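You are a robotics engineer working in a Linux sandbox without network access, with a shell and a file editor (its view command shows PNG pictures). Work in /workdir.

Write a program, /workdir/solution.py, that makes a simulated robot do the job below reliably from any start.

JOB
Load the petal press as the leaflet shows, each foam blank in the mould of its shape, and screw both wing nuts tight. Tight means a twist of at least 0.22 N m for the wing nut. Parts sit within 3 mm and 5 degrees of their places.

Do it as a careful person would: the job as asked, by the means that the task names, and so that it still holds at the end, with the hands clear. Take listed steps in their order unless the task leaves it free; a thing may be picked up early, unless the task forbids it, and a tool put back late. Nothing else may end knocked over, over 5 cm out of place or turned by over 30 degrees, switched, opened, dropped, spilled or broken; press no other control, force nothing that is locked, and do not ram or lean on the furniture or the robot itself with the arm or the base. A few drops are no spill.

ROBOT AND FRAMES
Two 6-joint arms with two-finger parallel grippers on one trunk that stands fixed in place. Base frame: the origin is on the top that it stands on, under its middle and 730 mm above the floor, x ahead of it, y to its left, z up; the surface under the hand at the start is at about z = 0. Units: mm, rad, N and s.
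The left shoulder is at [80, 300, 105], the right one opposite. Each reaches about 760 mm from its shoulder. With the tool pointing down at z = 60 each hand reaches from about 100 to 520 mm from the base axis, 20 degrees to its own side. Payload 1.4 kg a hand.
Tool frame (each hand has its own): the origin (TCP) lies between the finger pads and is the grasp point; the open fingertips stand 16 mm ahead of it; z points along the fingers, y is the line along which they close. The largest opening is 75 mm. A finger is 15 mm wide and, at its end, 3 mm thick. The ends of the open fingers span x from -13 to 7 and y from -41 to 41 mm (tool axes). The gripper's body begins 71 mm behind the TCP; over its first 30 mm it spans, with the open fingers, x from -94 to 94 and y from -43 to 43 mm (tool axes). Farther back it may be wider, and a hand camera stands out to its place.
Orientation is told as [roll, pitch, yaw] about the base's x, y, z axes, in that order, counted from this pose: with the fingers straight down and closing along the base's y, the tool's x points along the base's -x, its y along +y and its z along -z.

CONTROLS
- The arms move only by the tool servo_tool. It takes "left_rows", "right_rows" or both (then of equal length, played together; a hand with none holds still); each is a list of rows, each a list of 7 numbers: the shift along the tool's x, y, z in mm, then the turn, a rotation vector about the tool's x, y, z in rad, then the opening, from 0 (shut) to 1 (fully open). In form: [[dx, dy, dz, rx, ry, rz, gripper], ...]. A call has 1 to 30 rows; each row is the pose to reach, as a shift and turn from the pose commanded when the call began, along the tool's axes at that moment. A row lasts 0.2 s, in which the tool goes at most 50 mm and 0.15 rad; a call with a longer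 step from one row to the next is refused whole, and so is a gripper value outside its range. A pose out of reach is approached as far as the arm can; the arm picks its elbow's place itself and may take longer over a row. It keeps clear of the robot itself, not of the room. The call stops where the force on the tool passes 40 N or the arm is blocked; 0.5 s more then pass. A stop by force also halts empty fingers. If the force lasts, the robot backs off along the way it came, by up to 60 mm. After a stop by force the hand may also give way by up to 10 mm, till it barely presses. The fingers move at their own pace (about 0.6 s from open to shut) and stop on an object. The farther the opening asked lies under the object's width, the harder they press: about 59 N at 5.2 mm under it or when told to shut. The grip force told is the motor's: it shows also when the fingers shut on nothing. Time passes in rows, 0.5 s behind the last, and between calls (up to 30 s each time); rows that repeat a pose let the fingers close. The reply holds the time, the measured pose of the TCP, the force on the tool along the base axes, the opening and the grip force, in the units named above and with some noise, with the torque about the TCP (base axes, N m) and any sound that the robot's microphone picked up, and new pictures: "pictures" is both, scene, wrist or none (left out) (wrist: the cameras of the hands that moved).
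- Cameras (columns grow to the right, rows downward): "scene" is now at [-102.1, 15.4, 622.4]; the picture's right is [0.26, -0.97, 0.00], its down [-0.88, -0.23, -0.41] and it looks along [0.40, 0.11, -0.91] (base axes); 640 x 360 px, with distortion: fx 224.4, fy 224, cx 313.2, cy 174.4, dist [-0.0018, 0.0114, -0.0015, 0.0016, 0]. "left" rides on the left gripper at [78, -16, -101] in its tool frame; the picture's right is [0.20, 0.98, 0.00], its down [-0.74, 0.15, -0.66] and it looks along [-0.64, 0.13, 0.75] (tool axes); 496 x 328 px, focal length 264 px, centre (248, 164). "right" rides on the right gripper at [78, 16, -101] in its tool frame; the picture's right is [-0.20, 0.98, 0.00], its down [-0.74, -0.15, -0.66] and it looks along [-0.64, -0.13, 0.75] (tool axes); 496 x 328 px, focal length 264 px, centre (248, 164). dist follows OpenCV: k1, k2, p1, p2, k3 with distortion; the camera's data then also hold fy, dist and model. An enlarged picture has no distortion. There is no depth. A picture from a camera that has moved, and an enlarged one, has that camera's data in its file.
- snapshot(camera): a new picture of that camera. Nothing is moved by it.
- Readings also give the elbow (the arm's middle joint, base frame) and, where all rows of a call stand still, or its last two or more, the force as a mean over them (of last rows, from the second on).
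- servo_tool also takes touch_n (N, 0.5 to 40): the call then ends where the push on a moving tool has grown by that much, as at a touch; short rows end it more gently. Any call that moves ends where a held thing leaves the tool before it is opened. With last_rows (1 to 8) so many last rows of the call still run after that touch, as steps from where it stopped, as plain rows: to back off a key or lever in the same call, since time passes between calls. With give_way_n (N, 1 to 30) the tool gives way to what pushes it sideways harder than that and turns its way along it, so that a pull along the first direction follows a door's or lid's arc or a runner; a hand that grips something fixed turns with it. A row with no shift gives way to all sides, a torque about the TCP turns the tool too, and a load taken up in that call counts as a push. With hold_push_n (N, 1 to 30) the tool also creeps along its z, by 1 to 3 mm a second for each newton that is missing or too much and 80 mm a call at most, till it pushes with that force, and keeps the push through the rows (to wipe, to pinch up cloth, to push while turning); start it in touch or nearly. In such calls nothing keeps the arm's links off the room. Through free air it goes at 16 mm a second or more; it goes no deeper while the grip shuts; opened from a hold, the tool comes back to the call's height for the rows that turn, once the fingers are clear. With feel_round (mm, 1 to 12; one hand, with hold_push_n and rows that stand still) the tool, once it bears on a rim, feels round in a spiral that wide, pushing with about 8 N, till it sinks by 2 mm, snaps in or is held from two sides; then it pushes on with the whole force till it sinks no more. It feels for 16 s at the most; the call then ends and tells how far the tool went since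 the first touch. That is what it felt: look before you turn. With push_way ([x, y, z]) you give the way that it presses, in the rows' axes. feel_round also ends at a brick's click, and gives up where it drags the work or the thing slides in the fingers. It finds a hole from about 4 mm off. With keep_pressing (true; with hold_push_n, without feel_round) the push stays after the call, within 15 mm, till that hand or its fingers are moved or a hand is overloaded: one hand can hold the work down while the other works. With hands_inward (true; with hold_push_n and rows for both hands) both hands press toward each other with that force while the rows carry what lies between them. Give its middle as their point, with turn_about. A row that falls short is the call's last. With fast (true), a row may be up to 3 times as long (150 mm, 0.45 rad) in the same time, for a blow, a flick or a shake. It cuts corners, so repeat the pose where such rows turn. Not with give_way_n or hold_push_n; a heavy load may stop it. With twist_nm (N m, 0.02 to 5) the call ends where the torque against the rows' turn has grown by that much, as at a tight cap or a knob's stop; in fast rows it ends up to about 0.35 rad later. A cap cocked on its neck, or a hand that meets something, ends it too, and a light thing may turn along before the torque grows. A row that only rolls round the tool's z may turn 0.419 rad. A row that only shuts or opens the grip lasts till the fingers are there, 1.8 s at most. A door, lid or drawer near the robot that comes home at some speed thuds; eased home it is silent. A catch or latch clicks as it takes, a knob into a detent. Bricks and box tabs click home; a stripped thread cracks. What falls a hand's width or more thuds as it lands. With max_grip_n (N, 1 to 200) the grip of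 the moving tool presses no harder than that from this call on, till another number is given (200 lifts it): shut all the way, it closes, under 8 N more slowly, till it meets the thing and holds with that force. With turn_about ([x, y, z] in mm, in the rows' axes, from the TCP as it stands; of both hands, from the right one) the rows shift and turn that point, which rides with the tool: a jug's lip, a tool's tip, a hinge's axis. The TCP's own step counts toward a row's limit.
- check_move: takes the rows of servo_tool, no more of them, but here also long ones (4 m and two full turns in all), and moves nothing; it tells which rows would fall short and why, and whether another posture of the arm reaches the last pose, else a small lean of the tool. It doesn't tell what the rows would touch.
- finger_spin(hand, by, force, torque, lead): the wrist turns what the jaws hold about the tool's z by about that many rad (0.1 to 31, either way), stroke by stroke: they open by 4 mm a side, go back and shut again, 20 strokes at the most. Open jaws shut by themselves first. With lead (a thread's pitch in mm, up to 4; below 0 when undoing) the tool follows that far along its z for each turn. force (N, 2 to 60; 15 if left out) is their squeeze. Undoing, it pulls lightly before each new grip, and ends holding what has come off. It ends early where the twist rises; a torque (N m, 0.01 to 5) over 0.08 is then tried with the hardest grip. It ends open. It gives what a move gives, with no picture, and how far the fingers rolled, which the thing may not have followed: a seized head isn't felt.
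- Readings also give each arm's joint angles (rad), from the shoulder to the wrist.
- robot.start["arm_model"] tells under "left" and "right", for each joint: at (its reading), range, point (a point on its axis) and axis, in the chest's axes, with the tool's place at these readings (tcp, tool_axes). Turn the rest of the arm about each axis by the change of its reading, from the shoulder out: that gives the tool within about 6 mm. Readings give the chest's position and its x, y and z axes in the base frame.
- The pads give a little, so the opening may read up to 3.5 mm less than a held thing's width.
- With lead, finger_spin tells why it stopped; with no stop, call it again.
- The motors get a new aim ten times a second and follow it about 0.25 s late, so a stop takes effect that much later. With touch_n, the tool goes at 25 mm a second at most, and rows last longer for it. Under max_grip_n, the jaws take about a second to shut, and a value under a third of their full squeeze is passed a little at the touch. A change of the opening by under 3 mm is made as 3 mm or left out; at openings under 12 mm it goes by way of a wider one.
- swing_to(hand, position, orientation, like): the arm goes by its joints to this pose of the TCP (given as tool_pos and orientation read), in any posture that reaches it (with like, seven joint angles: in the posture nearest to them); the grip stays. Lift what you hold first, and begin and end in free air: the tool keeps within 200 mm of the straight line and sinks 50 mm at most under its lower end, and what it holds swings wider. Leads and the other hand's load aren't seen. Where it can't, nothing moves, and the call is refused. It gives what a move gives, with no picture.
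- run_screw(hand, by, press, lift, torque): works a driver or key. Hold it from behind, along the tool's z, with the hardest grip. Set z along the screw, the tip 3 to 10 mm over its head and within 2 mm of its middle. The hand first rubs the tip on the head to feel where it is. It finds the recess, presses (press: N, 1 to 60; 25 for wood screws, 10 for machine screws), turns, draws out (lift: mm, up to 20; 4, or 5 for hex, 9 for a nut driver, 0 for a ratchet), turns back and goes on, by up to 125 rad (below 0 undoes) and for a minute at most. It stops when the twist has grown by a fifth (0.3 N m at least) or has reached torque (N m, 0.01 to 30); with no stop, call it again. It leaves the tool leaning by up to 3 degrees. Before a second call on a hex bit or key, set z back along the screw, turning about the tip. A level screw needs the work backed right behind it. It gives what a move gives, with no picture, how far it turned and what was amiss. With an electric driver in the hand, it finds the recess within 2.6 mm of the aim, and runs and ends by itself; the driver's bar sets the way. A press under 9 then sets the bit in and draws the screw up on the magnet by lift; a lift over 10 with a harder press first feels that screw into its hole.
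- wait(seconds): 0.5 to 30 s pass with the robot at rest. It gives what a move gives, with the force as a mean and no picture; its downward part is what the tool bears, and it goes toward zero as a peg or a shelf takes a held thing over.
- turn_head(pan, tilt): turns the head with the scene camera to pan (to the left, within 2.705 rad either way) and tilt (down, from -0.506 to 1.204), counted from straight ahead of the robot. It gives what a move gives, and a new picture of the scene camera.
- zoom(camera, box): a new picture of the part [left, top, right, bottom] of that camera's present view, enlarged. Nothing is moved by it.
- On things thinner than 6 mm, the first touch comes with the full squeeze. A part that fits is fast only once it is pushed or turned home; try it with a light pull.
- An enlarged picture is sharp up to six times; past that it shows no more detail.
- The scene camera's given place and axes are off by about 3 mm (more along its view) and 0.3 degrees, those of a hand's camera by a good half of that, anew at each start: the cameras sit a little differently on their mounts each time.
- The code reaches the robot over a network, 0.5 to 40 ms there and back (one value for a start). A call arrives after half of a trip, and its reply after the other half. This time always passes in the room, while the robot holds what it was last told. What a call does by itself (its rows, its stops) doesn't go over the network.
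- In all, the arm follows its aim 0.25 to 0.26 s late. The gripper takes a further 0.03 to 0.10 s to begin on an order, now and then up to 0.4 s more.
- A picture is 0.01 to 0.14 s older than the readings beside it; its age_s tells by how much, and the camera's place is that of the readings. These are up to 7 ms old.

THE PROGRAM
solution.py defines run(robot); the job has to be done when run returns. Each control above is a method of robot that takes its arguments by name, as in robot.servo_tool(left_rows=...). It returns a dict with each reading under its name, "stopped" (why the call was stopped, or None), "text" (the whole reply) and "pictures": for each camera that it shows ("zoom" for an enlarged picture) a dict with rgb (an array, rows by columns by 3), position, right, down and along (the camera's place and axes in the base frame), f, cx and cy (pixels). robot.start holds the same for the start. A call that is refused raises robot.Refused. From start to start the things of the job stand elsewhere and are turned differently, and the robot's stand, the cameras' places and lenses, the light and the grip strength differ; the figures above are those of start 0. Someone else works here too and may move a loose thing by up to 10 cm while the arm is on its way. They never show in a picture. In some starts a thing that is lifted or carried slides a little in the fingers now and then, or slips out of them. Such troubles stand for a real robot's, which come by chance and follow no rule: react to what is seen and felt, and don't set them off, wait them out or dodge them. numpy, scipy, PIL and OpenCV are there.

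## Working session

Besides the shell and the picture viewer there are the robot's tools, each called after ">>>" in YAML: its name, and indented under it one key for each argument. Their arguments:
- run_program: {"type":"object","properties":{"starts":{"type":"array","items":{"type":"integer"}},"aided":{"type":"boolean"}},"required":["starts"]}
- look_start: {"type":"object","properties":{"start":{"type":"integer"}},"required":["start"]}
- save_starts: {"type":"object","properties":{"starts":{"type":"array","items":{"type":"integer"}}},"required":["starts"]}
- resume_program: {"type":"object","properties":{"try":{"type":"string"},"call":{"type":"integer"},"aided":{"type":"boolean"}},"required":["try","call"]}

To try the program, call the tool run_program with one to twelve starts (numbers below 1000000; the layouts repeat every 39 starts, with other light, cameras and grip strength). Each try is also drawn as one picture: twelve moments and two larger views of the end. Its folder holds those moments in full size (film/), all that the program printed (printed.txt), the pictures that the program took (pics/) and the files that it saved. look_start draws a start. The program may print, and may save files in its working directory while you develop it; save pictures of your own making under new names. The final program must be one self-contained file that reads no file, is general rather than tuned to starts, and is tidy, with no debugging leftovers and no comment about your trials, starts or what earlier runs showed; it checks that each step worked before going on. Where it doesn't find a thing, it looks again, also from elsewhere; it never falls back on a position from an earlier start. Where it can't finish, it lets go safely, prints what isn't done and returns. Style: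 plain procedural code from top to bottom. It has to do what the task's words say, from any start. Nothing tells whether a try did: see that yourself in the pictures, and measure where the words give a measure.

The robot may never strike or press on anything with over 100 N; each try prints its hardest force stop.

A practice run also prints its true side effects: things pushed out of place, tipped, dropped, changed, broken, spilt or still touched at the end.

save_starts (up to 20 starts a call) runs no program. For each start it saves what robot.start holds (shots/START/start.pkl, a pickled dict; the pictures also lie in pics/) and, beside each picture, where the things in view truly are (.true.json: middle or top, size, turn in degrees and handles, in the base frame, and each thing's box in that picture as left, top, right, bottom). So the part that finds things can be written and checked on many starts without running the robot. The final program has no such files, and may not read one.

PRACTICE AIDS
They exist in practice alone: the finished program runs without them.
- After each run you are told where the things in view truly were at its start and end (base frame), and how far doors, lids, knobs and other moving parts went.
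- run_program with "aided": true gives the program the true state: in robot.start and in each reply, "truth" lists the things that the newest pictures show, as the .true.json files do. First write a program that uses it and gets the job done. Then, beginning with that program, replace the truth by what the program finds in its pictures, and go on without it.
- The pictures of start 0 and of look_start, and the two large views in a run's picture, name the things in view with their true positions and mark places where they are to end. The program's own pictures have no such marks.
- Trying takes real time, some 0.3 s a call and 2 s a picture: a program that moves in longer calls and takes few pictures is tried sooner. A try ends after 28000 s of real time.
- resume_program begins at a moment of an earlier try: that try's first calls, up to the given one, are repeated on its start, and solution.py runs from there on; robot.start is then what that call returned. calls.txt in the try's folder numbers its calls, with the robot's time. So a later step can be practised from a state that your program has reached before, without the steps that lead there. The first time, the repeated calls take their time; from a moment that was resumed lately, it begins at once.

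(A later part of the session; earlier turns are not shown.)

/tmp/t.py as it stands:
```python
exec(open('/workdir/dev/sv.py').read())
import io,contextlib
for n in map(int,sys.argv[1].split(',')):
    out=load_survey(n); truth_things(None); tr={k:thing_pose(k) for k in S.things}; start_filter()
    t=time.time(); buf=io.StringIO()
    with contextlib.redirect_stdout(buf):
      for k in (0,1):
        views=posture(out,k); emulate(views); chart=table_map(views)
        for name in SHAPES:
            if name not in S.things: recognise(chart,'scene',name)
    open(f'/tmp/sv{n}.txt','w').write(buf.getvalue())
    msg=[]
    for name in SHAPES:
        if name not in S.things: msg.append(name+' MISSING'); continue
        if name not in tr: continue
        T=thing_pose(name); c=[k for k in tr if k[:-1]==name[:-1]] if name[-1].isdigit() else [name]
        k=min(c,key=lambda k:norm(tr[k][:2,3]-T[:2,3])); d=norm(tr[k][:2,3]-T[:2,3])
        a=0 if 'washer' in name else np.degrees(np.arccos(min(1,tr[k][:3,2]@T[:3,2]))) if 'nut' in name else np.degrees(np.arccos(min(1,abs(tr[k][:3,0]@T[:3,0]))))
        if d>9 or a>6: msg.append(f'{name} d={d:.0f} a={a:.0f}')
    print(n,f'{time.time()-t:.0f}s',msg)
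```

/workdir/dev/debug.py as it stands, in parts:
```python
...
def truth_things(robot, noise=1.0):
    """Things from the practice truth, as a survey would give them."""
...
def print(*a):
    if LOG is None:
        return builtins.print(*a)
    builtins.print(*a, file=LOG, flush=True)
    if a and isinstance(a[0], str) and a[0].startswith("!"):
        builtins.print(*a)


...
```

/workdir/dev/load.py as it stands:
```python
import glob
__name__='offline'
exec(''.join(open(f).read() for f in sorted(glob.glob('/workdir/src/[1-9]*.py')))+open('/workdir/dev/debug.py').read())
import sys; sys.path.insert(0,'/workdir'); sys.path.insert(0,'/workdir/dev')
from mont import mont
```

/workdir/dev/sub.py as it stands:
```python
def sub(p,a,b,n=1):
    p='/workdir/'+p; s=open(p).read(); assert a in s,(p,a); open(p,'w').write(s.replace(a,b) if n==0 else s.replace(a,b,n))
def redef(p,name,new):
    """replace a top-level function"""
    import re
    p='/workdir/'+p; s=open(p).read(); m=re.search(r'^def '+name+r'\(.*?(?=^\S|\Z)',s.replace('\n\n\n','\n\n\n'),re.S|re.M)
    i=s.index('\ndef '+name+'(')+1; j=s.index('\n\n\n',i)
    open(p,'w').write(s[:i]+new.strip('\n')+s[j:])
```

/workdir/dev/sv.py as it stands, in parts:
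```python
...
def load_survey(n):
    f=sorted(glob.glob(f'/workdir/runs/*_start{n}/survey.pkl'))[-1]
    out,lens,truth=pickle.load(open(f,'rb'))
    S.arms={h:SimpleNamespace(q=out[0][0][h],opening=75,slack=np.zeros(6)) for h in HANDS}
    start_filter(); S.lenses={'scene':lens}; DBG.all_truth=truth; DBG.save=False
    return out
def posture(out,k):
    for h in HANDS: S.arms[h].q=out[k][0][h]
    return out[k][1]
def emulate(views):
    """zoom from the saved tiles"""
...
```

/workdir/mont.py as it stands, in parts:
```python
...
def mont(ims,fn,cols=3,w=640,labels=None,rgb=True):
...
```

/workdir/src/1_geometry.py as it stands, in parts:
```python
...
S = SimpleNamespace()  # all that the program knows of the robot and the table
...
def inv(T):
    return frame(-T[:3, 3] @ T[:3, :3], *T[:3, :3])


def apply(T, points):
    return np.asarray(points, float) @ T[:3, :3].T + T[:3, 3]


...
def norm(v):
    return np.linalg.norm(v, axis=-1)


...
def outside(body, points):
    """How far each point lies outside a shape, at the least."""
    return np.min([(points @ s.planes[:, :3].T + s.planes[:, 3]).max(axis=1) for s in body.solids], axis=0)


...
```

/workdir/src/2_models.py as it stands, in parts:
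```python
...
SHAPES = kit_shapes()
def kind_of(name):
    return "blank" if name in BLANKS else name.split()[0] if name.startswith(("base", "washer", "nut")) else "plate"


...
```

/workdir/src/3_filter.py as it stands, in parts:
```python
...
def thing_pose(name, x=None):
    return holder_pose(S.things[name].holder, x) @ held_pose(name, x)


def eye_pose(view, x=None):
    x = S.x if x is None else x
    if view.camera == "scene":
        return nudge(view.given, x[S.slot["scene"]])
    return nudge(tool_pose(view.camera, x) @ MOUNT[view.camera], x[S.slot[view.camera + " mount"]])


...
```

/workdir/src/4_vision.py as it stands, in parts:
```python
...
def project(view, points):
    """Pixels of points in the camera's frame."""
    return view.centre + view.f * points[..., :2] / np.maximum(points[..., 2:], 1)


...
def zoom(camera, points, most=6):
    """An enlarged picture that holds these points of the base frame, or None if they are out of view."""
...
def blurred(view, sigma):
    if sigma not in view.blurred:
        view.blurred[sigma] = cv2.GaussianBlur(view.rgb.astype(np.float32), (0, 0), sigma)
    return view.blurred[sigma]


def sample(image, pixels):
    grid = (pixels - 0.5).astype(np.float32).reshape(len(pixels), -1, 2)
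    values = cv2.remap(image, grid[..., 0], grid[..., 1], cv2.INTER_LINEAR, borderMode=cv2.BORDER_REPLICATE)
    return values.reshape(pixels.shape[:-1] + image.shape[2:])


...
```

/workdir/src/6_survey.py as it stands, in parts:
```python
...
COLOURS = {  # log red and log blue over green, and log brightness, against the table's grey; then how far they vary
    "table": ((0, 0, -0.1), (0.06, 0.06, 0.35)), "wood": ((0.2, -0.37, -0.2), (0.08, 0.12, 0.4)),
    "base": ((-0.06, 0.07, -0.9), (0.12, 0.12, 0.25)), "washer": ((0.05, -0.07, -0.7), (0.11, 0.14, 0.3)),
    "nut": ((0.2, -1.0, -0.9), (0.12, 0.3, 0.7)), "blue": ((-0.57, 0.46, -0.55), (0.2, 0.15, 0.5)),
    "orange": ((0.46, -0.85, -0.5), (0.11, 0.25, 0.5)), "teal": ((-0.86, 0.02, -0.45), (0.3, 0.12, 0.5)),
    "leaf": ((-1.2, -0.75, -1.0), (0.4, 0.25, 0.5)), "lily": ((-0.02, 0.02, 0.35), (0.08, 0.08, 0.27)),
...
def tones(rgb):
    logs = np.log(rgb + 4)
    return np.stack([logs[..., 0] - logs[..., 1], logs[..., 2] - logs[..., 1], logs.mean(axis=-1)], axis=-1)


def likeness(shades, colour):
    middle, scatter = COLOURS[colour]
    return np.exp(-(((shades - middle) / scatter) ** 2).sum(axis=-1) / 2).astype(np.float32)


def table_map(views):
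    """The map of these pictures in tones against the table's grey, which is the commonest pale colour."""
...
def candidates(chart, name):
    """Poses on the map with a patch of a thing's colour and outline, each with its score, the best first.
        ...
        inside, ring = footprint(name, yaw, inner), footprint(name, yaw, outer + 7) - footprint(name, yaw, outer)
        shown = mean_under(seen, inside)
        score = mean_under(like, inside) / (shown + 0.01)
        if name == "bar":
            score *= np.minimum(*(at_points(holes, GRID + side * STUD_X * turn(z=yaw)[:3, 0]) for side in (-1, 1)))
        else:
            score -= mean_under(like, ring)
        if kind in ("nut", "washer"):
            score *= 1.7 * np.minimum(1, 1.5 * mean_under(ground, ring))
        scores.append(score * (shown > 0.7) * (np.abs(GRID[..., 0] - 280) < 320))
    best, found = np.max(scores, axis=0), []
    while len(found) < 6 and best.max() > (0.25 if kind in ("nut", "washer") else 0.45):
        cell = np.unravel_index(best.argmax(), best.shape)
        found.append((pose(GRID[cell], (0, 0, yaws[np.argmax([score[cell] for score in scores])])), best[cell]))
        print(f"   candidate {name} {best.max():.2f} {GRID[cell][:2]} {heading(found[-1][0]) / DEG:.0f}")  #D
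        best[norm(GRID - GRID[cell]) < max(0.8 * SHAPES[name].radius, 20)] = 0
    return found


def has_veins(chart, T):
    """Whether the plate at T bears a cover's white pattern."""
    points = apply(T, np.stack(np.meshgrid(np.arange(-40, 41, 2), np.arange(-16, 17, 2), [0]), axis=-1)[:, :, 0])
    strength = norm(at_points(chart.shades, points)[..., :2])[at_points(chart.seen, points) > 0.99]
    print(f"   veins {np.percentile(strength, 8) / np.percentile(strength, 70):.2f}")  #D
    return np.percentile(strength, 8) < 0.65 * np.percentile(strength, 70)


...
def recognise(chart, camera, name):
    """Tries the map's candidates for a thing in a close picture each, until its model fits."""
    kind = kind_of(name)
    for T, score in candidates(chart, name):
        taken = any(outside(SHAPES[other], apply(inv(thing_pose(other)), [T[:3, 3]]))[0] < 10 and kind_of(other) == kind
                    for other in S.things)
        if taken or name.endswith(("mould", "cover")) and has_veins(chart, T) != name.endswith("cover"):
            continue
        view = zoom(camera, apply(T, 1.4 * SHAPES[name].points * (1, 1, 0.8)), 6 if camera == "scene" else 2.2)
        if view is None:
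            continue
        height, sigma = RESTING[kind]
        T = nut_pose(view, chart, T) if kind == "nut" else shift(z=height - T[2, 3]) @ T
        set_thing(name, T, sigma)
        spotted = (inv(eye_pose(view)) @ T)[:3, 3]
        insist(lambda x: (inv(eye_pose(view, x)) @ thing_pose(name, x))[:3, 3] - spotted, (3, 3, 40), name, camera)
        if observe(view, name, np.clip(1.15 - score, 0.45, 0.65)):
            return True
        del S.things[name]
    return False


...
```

```bash
cd /workdir && python3 - <<'EOF'
import sys,re; sys.path.insert(0,'/workdir/dev')
from sub import *
redef('src/6_survey.py','has_veins','''
def has_veins(view, chart, T):
    """Whether the plate whose top is at T bears a cover's fine white lines."""
    points = apply(inv(eye_pose(view)) @ T, np.stack(np.meshgrid(np.arange(-45, 46), np.arange(-20, 21), [0]), axis=-1)[:, :, 0])
    strength = norm((tones(sample(blurred(view, 0.5), project(view, points))) - chart.grey)[..., :2])
    lines = cv2.morphologyEx(strength, cv2.MORPH_BLACKHAT, np.ones((7, 7))) / np.median(strength)
    print(f"   veins {np.percentile(lines, 94):.2f}")  #D
    return np.percentile(lines, 94) > 0.35
''')
sub('src/6_survey.py','''        taken = any(outside(SHAPES[other], apply(inv(thing_pose(other)), [T[:3, 3]]))[0] < 10 and kind_of(other) == kind
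                    for other in S.things)
        if taken or name.endswith(("mould", "cover")) and has_veins(chart, T) != name.endswith("cover"):
            continue
        view = zoom(camera, apply(T, 1.4 * SHAPES[name].points * (1, 1, 0.8)), 6 if camera == "scene" else 2.2)
        if view is None:
            continue
''','''        if any(outside(SHAPES[other], apply(inv(thing_pose(other)), [T[:3, 3]]))[0] < 10 for other in S.things if kind_of(other) == kind):
            continue
        view = zoom(camera, apply(T, 1.4 * SHAPES[name].points * (1, 1, 0.8)), 6 if camera == "scene" else 2.2)
        if view is None or name.endswith(("mould", "cover")) and has_veins(view, chart, T) != name.endswith("cover"):
            continue
''')
sub('src/6_survey.py','score *= 1.7 * np.minimum','score *= (2.4 if kind == "nut" else 1.4) * np.minimum')
sub('src/6_survey.py','best.max() > (0.25 if kind in ("nut", "washer") else 0.45)','best.max() > 0.45')
EOF
G='^[0-9]* [0-9]*s\|[a-z 0-9]* MISSING\|[a-z0-9 ]* d=[0-9]* a=[0-9][0-9]\|[a-z0-9 ]* d=[2-9][0-9]*[0-9]'; python3 /tmp/t.py 0,1,2,3,4,6 | grep -o "$G" | tr '\n' ' ' & python3 /tmp/t.py 8,12,15,16,17,18 | grep -o "$G"| tr '\n' ' '; wait; echo; cat /tmp/sv*.txt | grep -B1 "fit.* mould" | grep veins | awk '{print $2}' | sort | tail -4 | tr '\n' ' '; cat /tmp/sv*.txt | grep -B1 "fit.* cover" | grep veins | awk '{print $2}' | sort | head -4 | tr '\n' ' '; grep -A3 "orange mould" /tmp/sv1.txt | head
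```

```text
0 20s 1 20s 2 22s 3 20s 4 22s blue cover MISSING nut 2 MISSING 6 20s 8 22s 12 21s 15 21s 16 20s 17 18s 18 22s 
0.20 0.20 0.22 0.26 0.39 0.41 0.41 0.44    candidate orange mould 0.72 [ 408. -246.] 90
   candidate orange mould 0.70 [532. 382.] 108
   veins 0.49
   veins 0.17
   fit#21 scene orange mould: q=0.81 n=300 chi=22.3 d=[-7.99 -9.7   4.09  5.26 -1.91  2.41]
   candidate orange cover 0.72 [ 408. -246.] 90
   candidate orange cover 0.70 [532. 382.] 108
   veins 0.49
```

```bash
cd /workdir && grep -A2 "nut" /tmp/sv4.txt | head -16; python3 - <<'EOF'
import sys,re; sys.path.insert(0,'/workdir/dev')
from sub import *
redef('src/6_survey.py','has_veins','''
def has_veins(view, T):
    """Whether the plate whose top is at T bears a cover's fine white lines."""
    points = apply(inv(eye_pose(view)) @ T, np.stack(np.meshgrid(np.arange(-45, 46), np.arange(-20, 21), [0]), axis=-1)[:, :, 0])
    colours = sample(blurred(view, 0.5), project(view, points))
    weakest = np.log(colours[..., np.median(colours, axis=(0, 1)).argmin()] + 4)
    lines = cv2.morphologyEx(weakest, cv2.MORPH_TOPHAT, np.ones((9, 9)))
    print(f"   veins {np.percentile(lines, 96):.2f}")  #D
    return np.percentile(lines, 96) > 0.5
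''')
sub('src/6_survey.py','has_veins(view, chart, T)','has_veins(view, T)')
EOF
G='^[0-9]* [0-9]*s\|[a-z 0-9]* MISSING\|[a-z0-9 ]* d=[0-9]* a=[0-9][0-9]\|[a-z0-9 ]* d=[2-9][0-9]*[0-9]'; python3 /tmp/t.py 0,1,2,3,4,6 | grep -o "$G" | tr '\n' ' ' & python3 /tmp/t.py 8,12,15,16,17,18 | grep -o "$G"| tr '\n' ' '; wait; echo; cat /tmp/sv*.txt | grep -B1 "fit.* mould" | grep veins | awk '{print $2}' | sort | tail -4 | tr '\n' ' '; cat /tmp/sv*.txt | grep -B1 "fit.* cover" | grep veins | awk '{print $2}' | sort | head -4 | tr '\n' ' '
```

```text
   candidate nut 1 0.91 [218.  22.] 0
   candidate nut 1 0.51 [270. -48.] 0
   nut overlap 0.73
   fit#72 scene nut 1: q=0.62 n=139 chi=0.3 d=[-1.18 -0.19 -1.29  2.25 -0.16 -0.57]
   candidate washer 2 0.92 [310. -10.] 0
   candidate washer 2 0.91 [308.  52.] 0
--
   candidate nut 2 0.91 [218.  22.] 0
   candidate nut 2 0.51 [270. -48.] 0
   nut overlap 0.46
   fit#74 scene nut 2: q=0.63 n=136 chi=0.0 d=[-1.24 -1.42 -0.75 -6.62  0.5   1.58]
   candidate blue cover 0.78 [ 540. -162.] 48
   veins 0.34
   candidate nut 2 0.92 [218.  22.] 0
   candidate nut 2 0.48 [270. -46.] 0
   nut overlap 0.45
0 21s 1 21s 2 21s 3 21s 4 21s nut 2 MISSING 6 19s 8 23s orange mould MISSING 12 21s 15 20s 16 20s 17 20s 18 21s 
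0.40 0.42 0.43 0.44 0.71 0.75 0.78 0.79 
```

```bash
cd /workdir && python3 - <<'EOF'
import sys,re; sys.path.insert(0,'/workdir/dev')
from sub import *
sub('src/6_survey.py','''    weakest = np.log(colours[..., np.median(colours, axis=(0, 1)).argmin()] + 4)
    lines = cv2.morphologyEx(weakest, cv2.MORPH_TOPHAT, np.ones((9, 9)))
''','''    ground = np.median(colours, axis=(0, 1))
    lines = cv2.morphologyEx(colours[..., ground.argmin()] / ground.max(), cv2.MORPH_TOPHAT, np.ones((9, 9)))
''')
sub('src/6_survey.py','lines, 96) > 0.5','lines, 96) > 0.22')
EOF
cat > /tmp/t2.py <<'EOF'
exec(open('/workdir/dev/sv.py').read())
ims=[]
for n in (0,4,6,8,18):
    out=load_survey(n); truth_things(None); views=posture(out,0); emulate(views); chart=table_map(views)
    for T,s in candidates(chart,'nut 1')[:2]:
        v=zoom('scene',apply(T,SHAPES['nut 1'].points),6); sh=tones(blurred(v,0.7))-chart.grey
        c=lambda a:a[130:230,270:370]
        old=likeness(sh,'nut')
        COLOURS['n2']=((0.17,-0.95,-1.1),(0.16,0.33,0.9)); new=likeness(sh,'n2')
        ims+=[np.vstack([c(v.rgb),np.dstack([c(old)>.3]*3).astype(np.uint8)*255,np.dstack([c(new)>.45]*3).astype(np.uint8)*255,np.clip(c(sh)*(300,-200,-100),0,255).astype(np.uint8)])]
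mont(ims,'/workdir/pics/a.png',cols=10,w=150)
EOF
python3 /tmp/t2.py >/dev/null
```

```text
(no output)
```

View /workdir/pics/a.png

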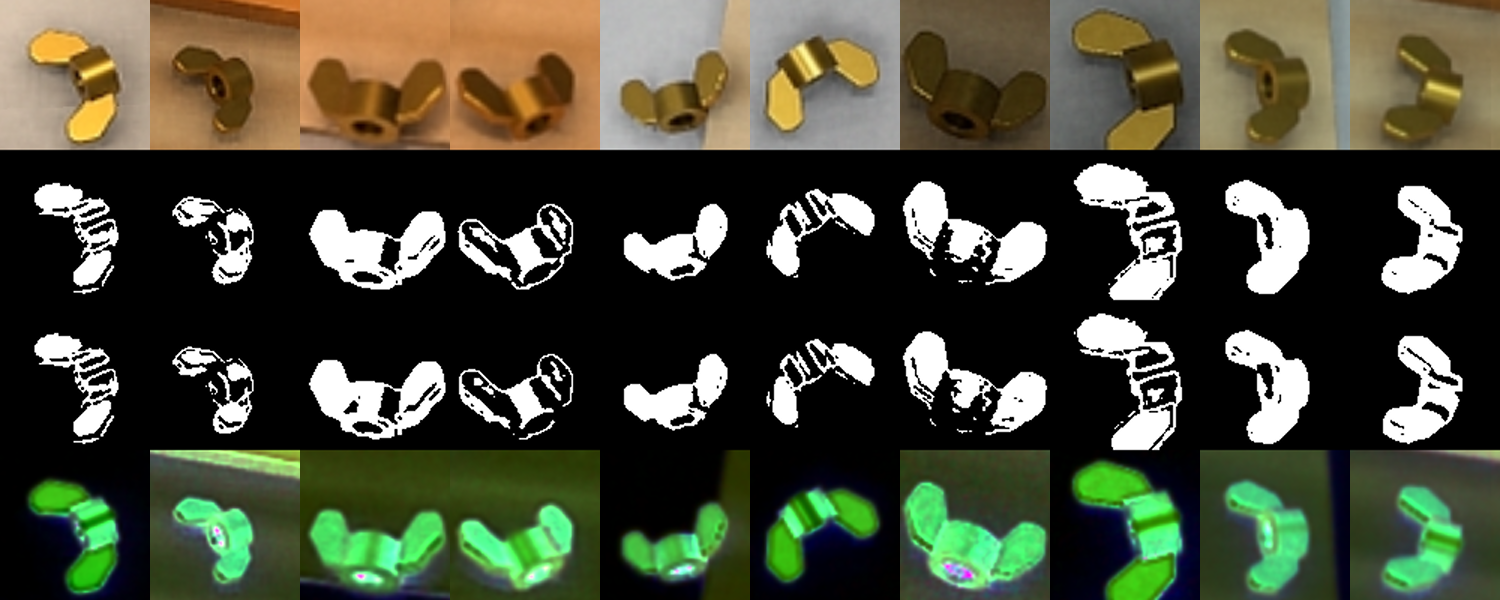

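```bash
cd /workdir && python3 - <<'EOF'
import sys,re; sys.path.insert(0,'/workdir/dev')
from sub import *
sub('src/6_survey.py','np.exp(-(((shades - middle) / scatter) ** 2)','np.exp(-(((np.maximum(shades, (-1.3, -1.0, -1.3)) - middle) / scatter) ** 2)')
sub('src/6_survey.py','"nut": ((0.2, -1.0, -0.9), (0.12, 0.3, 0.7))','"nut": ((0.22, -1.0, -0.9), (0.12, 0.25, 0.8))')
sub('src/6_survey.py','(2.4 if kind == "nut" else 1.4)','(1.8 if kind == "nut" else 1.4)')
EOF
G='^[0-9]* [0-9]*s\|[a-z 0-9]* MISSING\|[a-z0-9 ]* d=[0-9]* a=[0-9][0-9]\|[a-z0-9 ]* d=[2-9][0-9]*[0-9]'; python3 /tmp/t.py 0,1,2,3,4,6 | grep -o "$G" | tr '\n' ' ' & python3 /tmp/t.py 8,12,15,16,17,18 | grep -o "$G"| tr '\n' ' '; wait; echo; cat /tmp/sv*.txt | grep -B1 "fit.* mould" | grep veins | awk '{print $2}' | sort | tail -4 | tr '\n' ' '; cat /tmp/sv*.txt | grep -B1 "fit.* cover" | grep veins | awk '{print $2}' | sort | head -4 | tr '\n' ' '; echo; for k in "nut 1"; do for n in 0 1 2 3 4 6 8 12 15 16 17 18; do grep "candidate $k" /tmp/sv$n.txt | head -3 | awk '{printf "%s ",$4}'; echo -n "| "; done; echo; done; cat /tmp/sv*.txt | grep overlap | awk '{print $3}' | sort | tr '\n' ' '; cat /tmp/sv*.txt | grep "scene nut" | awk '{print $5}' | sort | tr '\n' ' '
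```

```text
0 20s 1 20s 2 20s 3 21s 4 22s 6 20s 8 22s 12 20s 15 21s 16 21s 17 20s 18 22s 
0.12 0.13 0.13 0.15 0.35 0.37 0.40 0.41 
0.72 0.50 | 0.74 0.51 | 0.65 0.48 | 0.58 0.51 | 0.81 0.62 | 0.70 0.47 | 0.73 0.56 | 0.81 | 0.68 0.63 | 0.57 0.51 | 0.74 0.71 | 0.80 0.73 | 
0.60 0.60 0.62 0.63 0.64 0.65 0.66 0.66 0.69 0.71 0.72 0.72 0.73 0.73 0.73 0.75 0.78 0.78 0.79 0.79 0.79 0.81 0.85 0.87 q=0.59 q=0.60 q=0.62 q=0.62 q=0.66 q=0.66 q=0.67 q=0.67 q=0.68 q=0.70 q=0.72 q=0.72 q=0.73 q=0.73 q=0.73 q=0.76 q=0.76 q=0.76 q=0.77 q=0.78 q=0.78 q=0.79 q=0.80 q=0.81 
```

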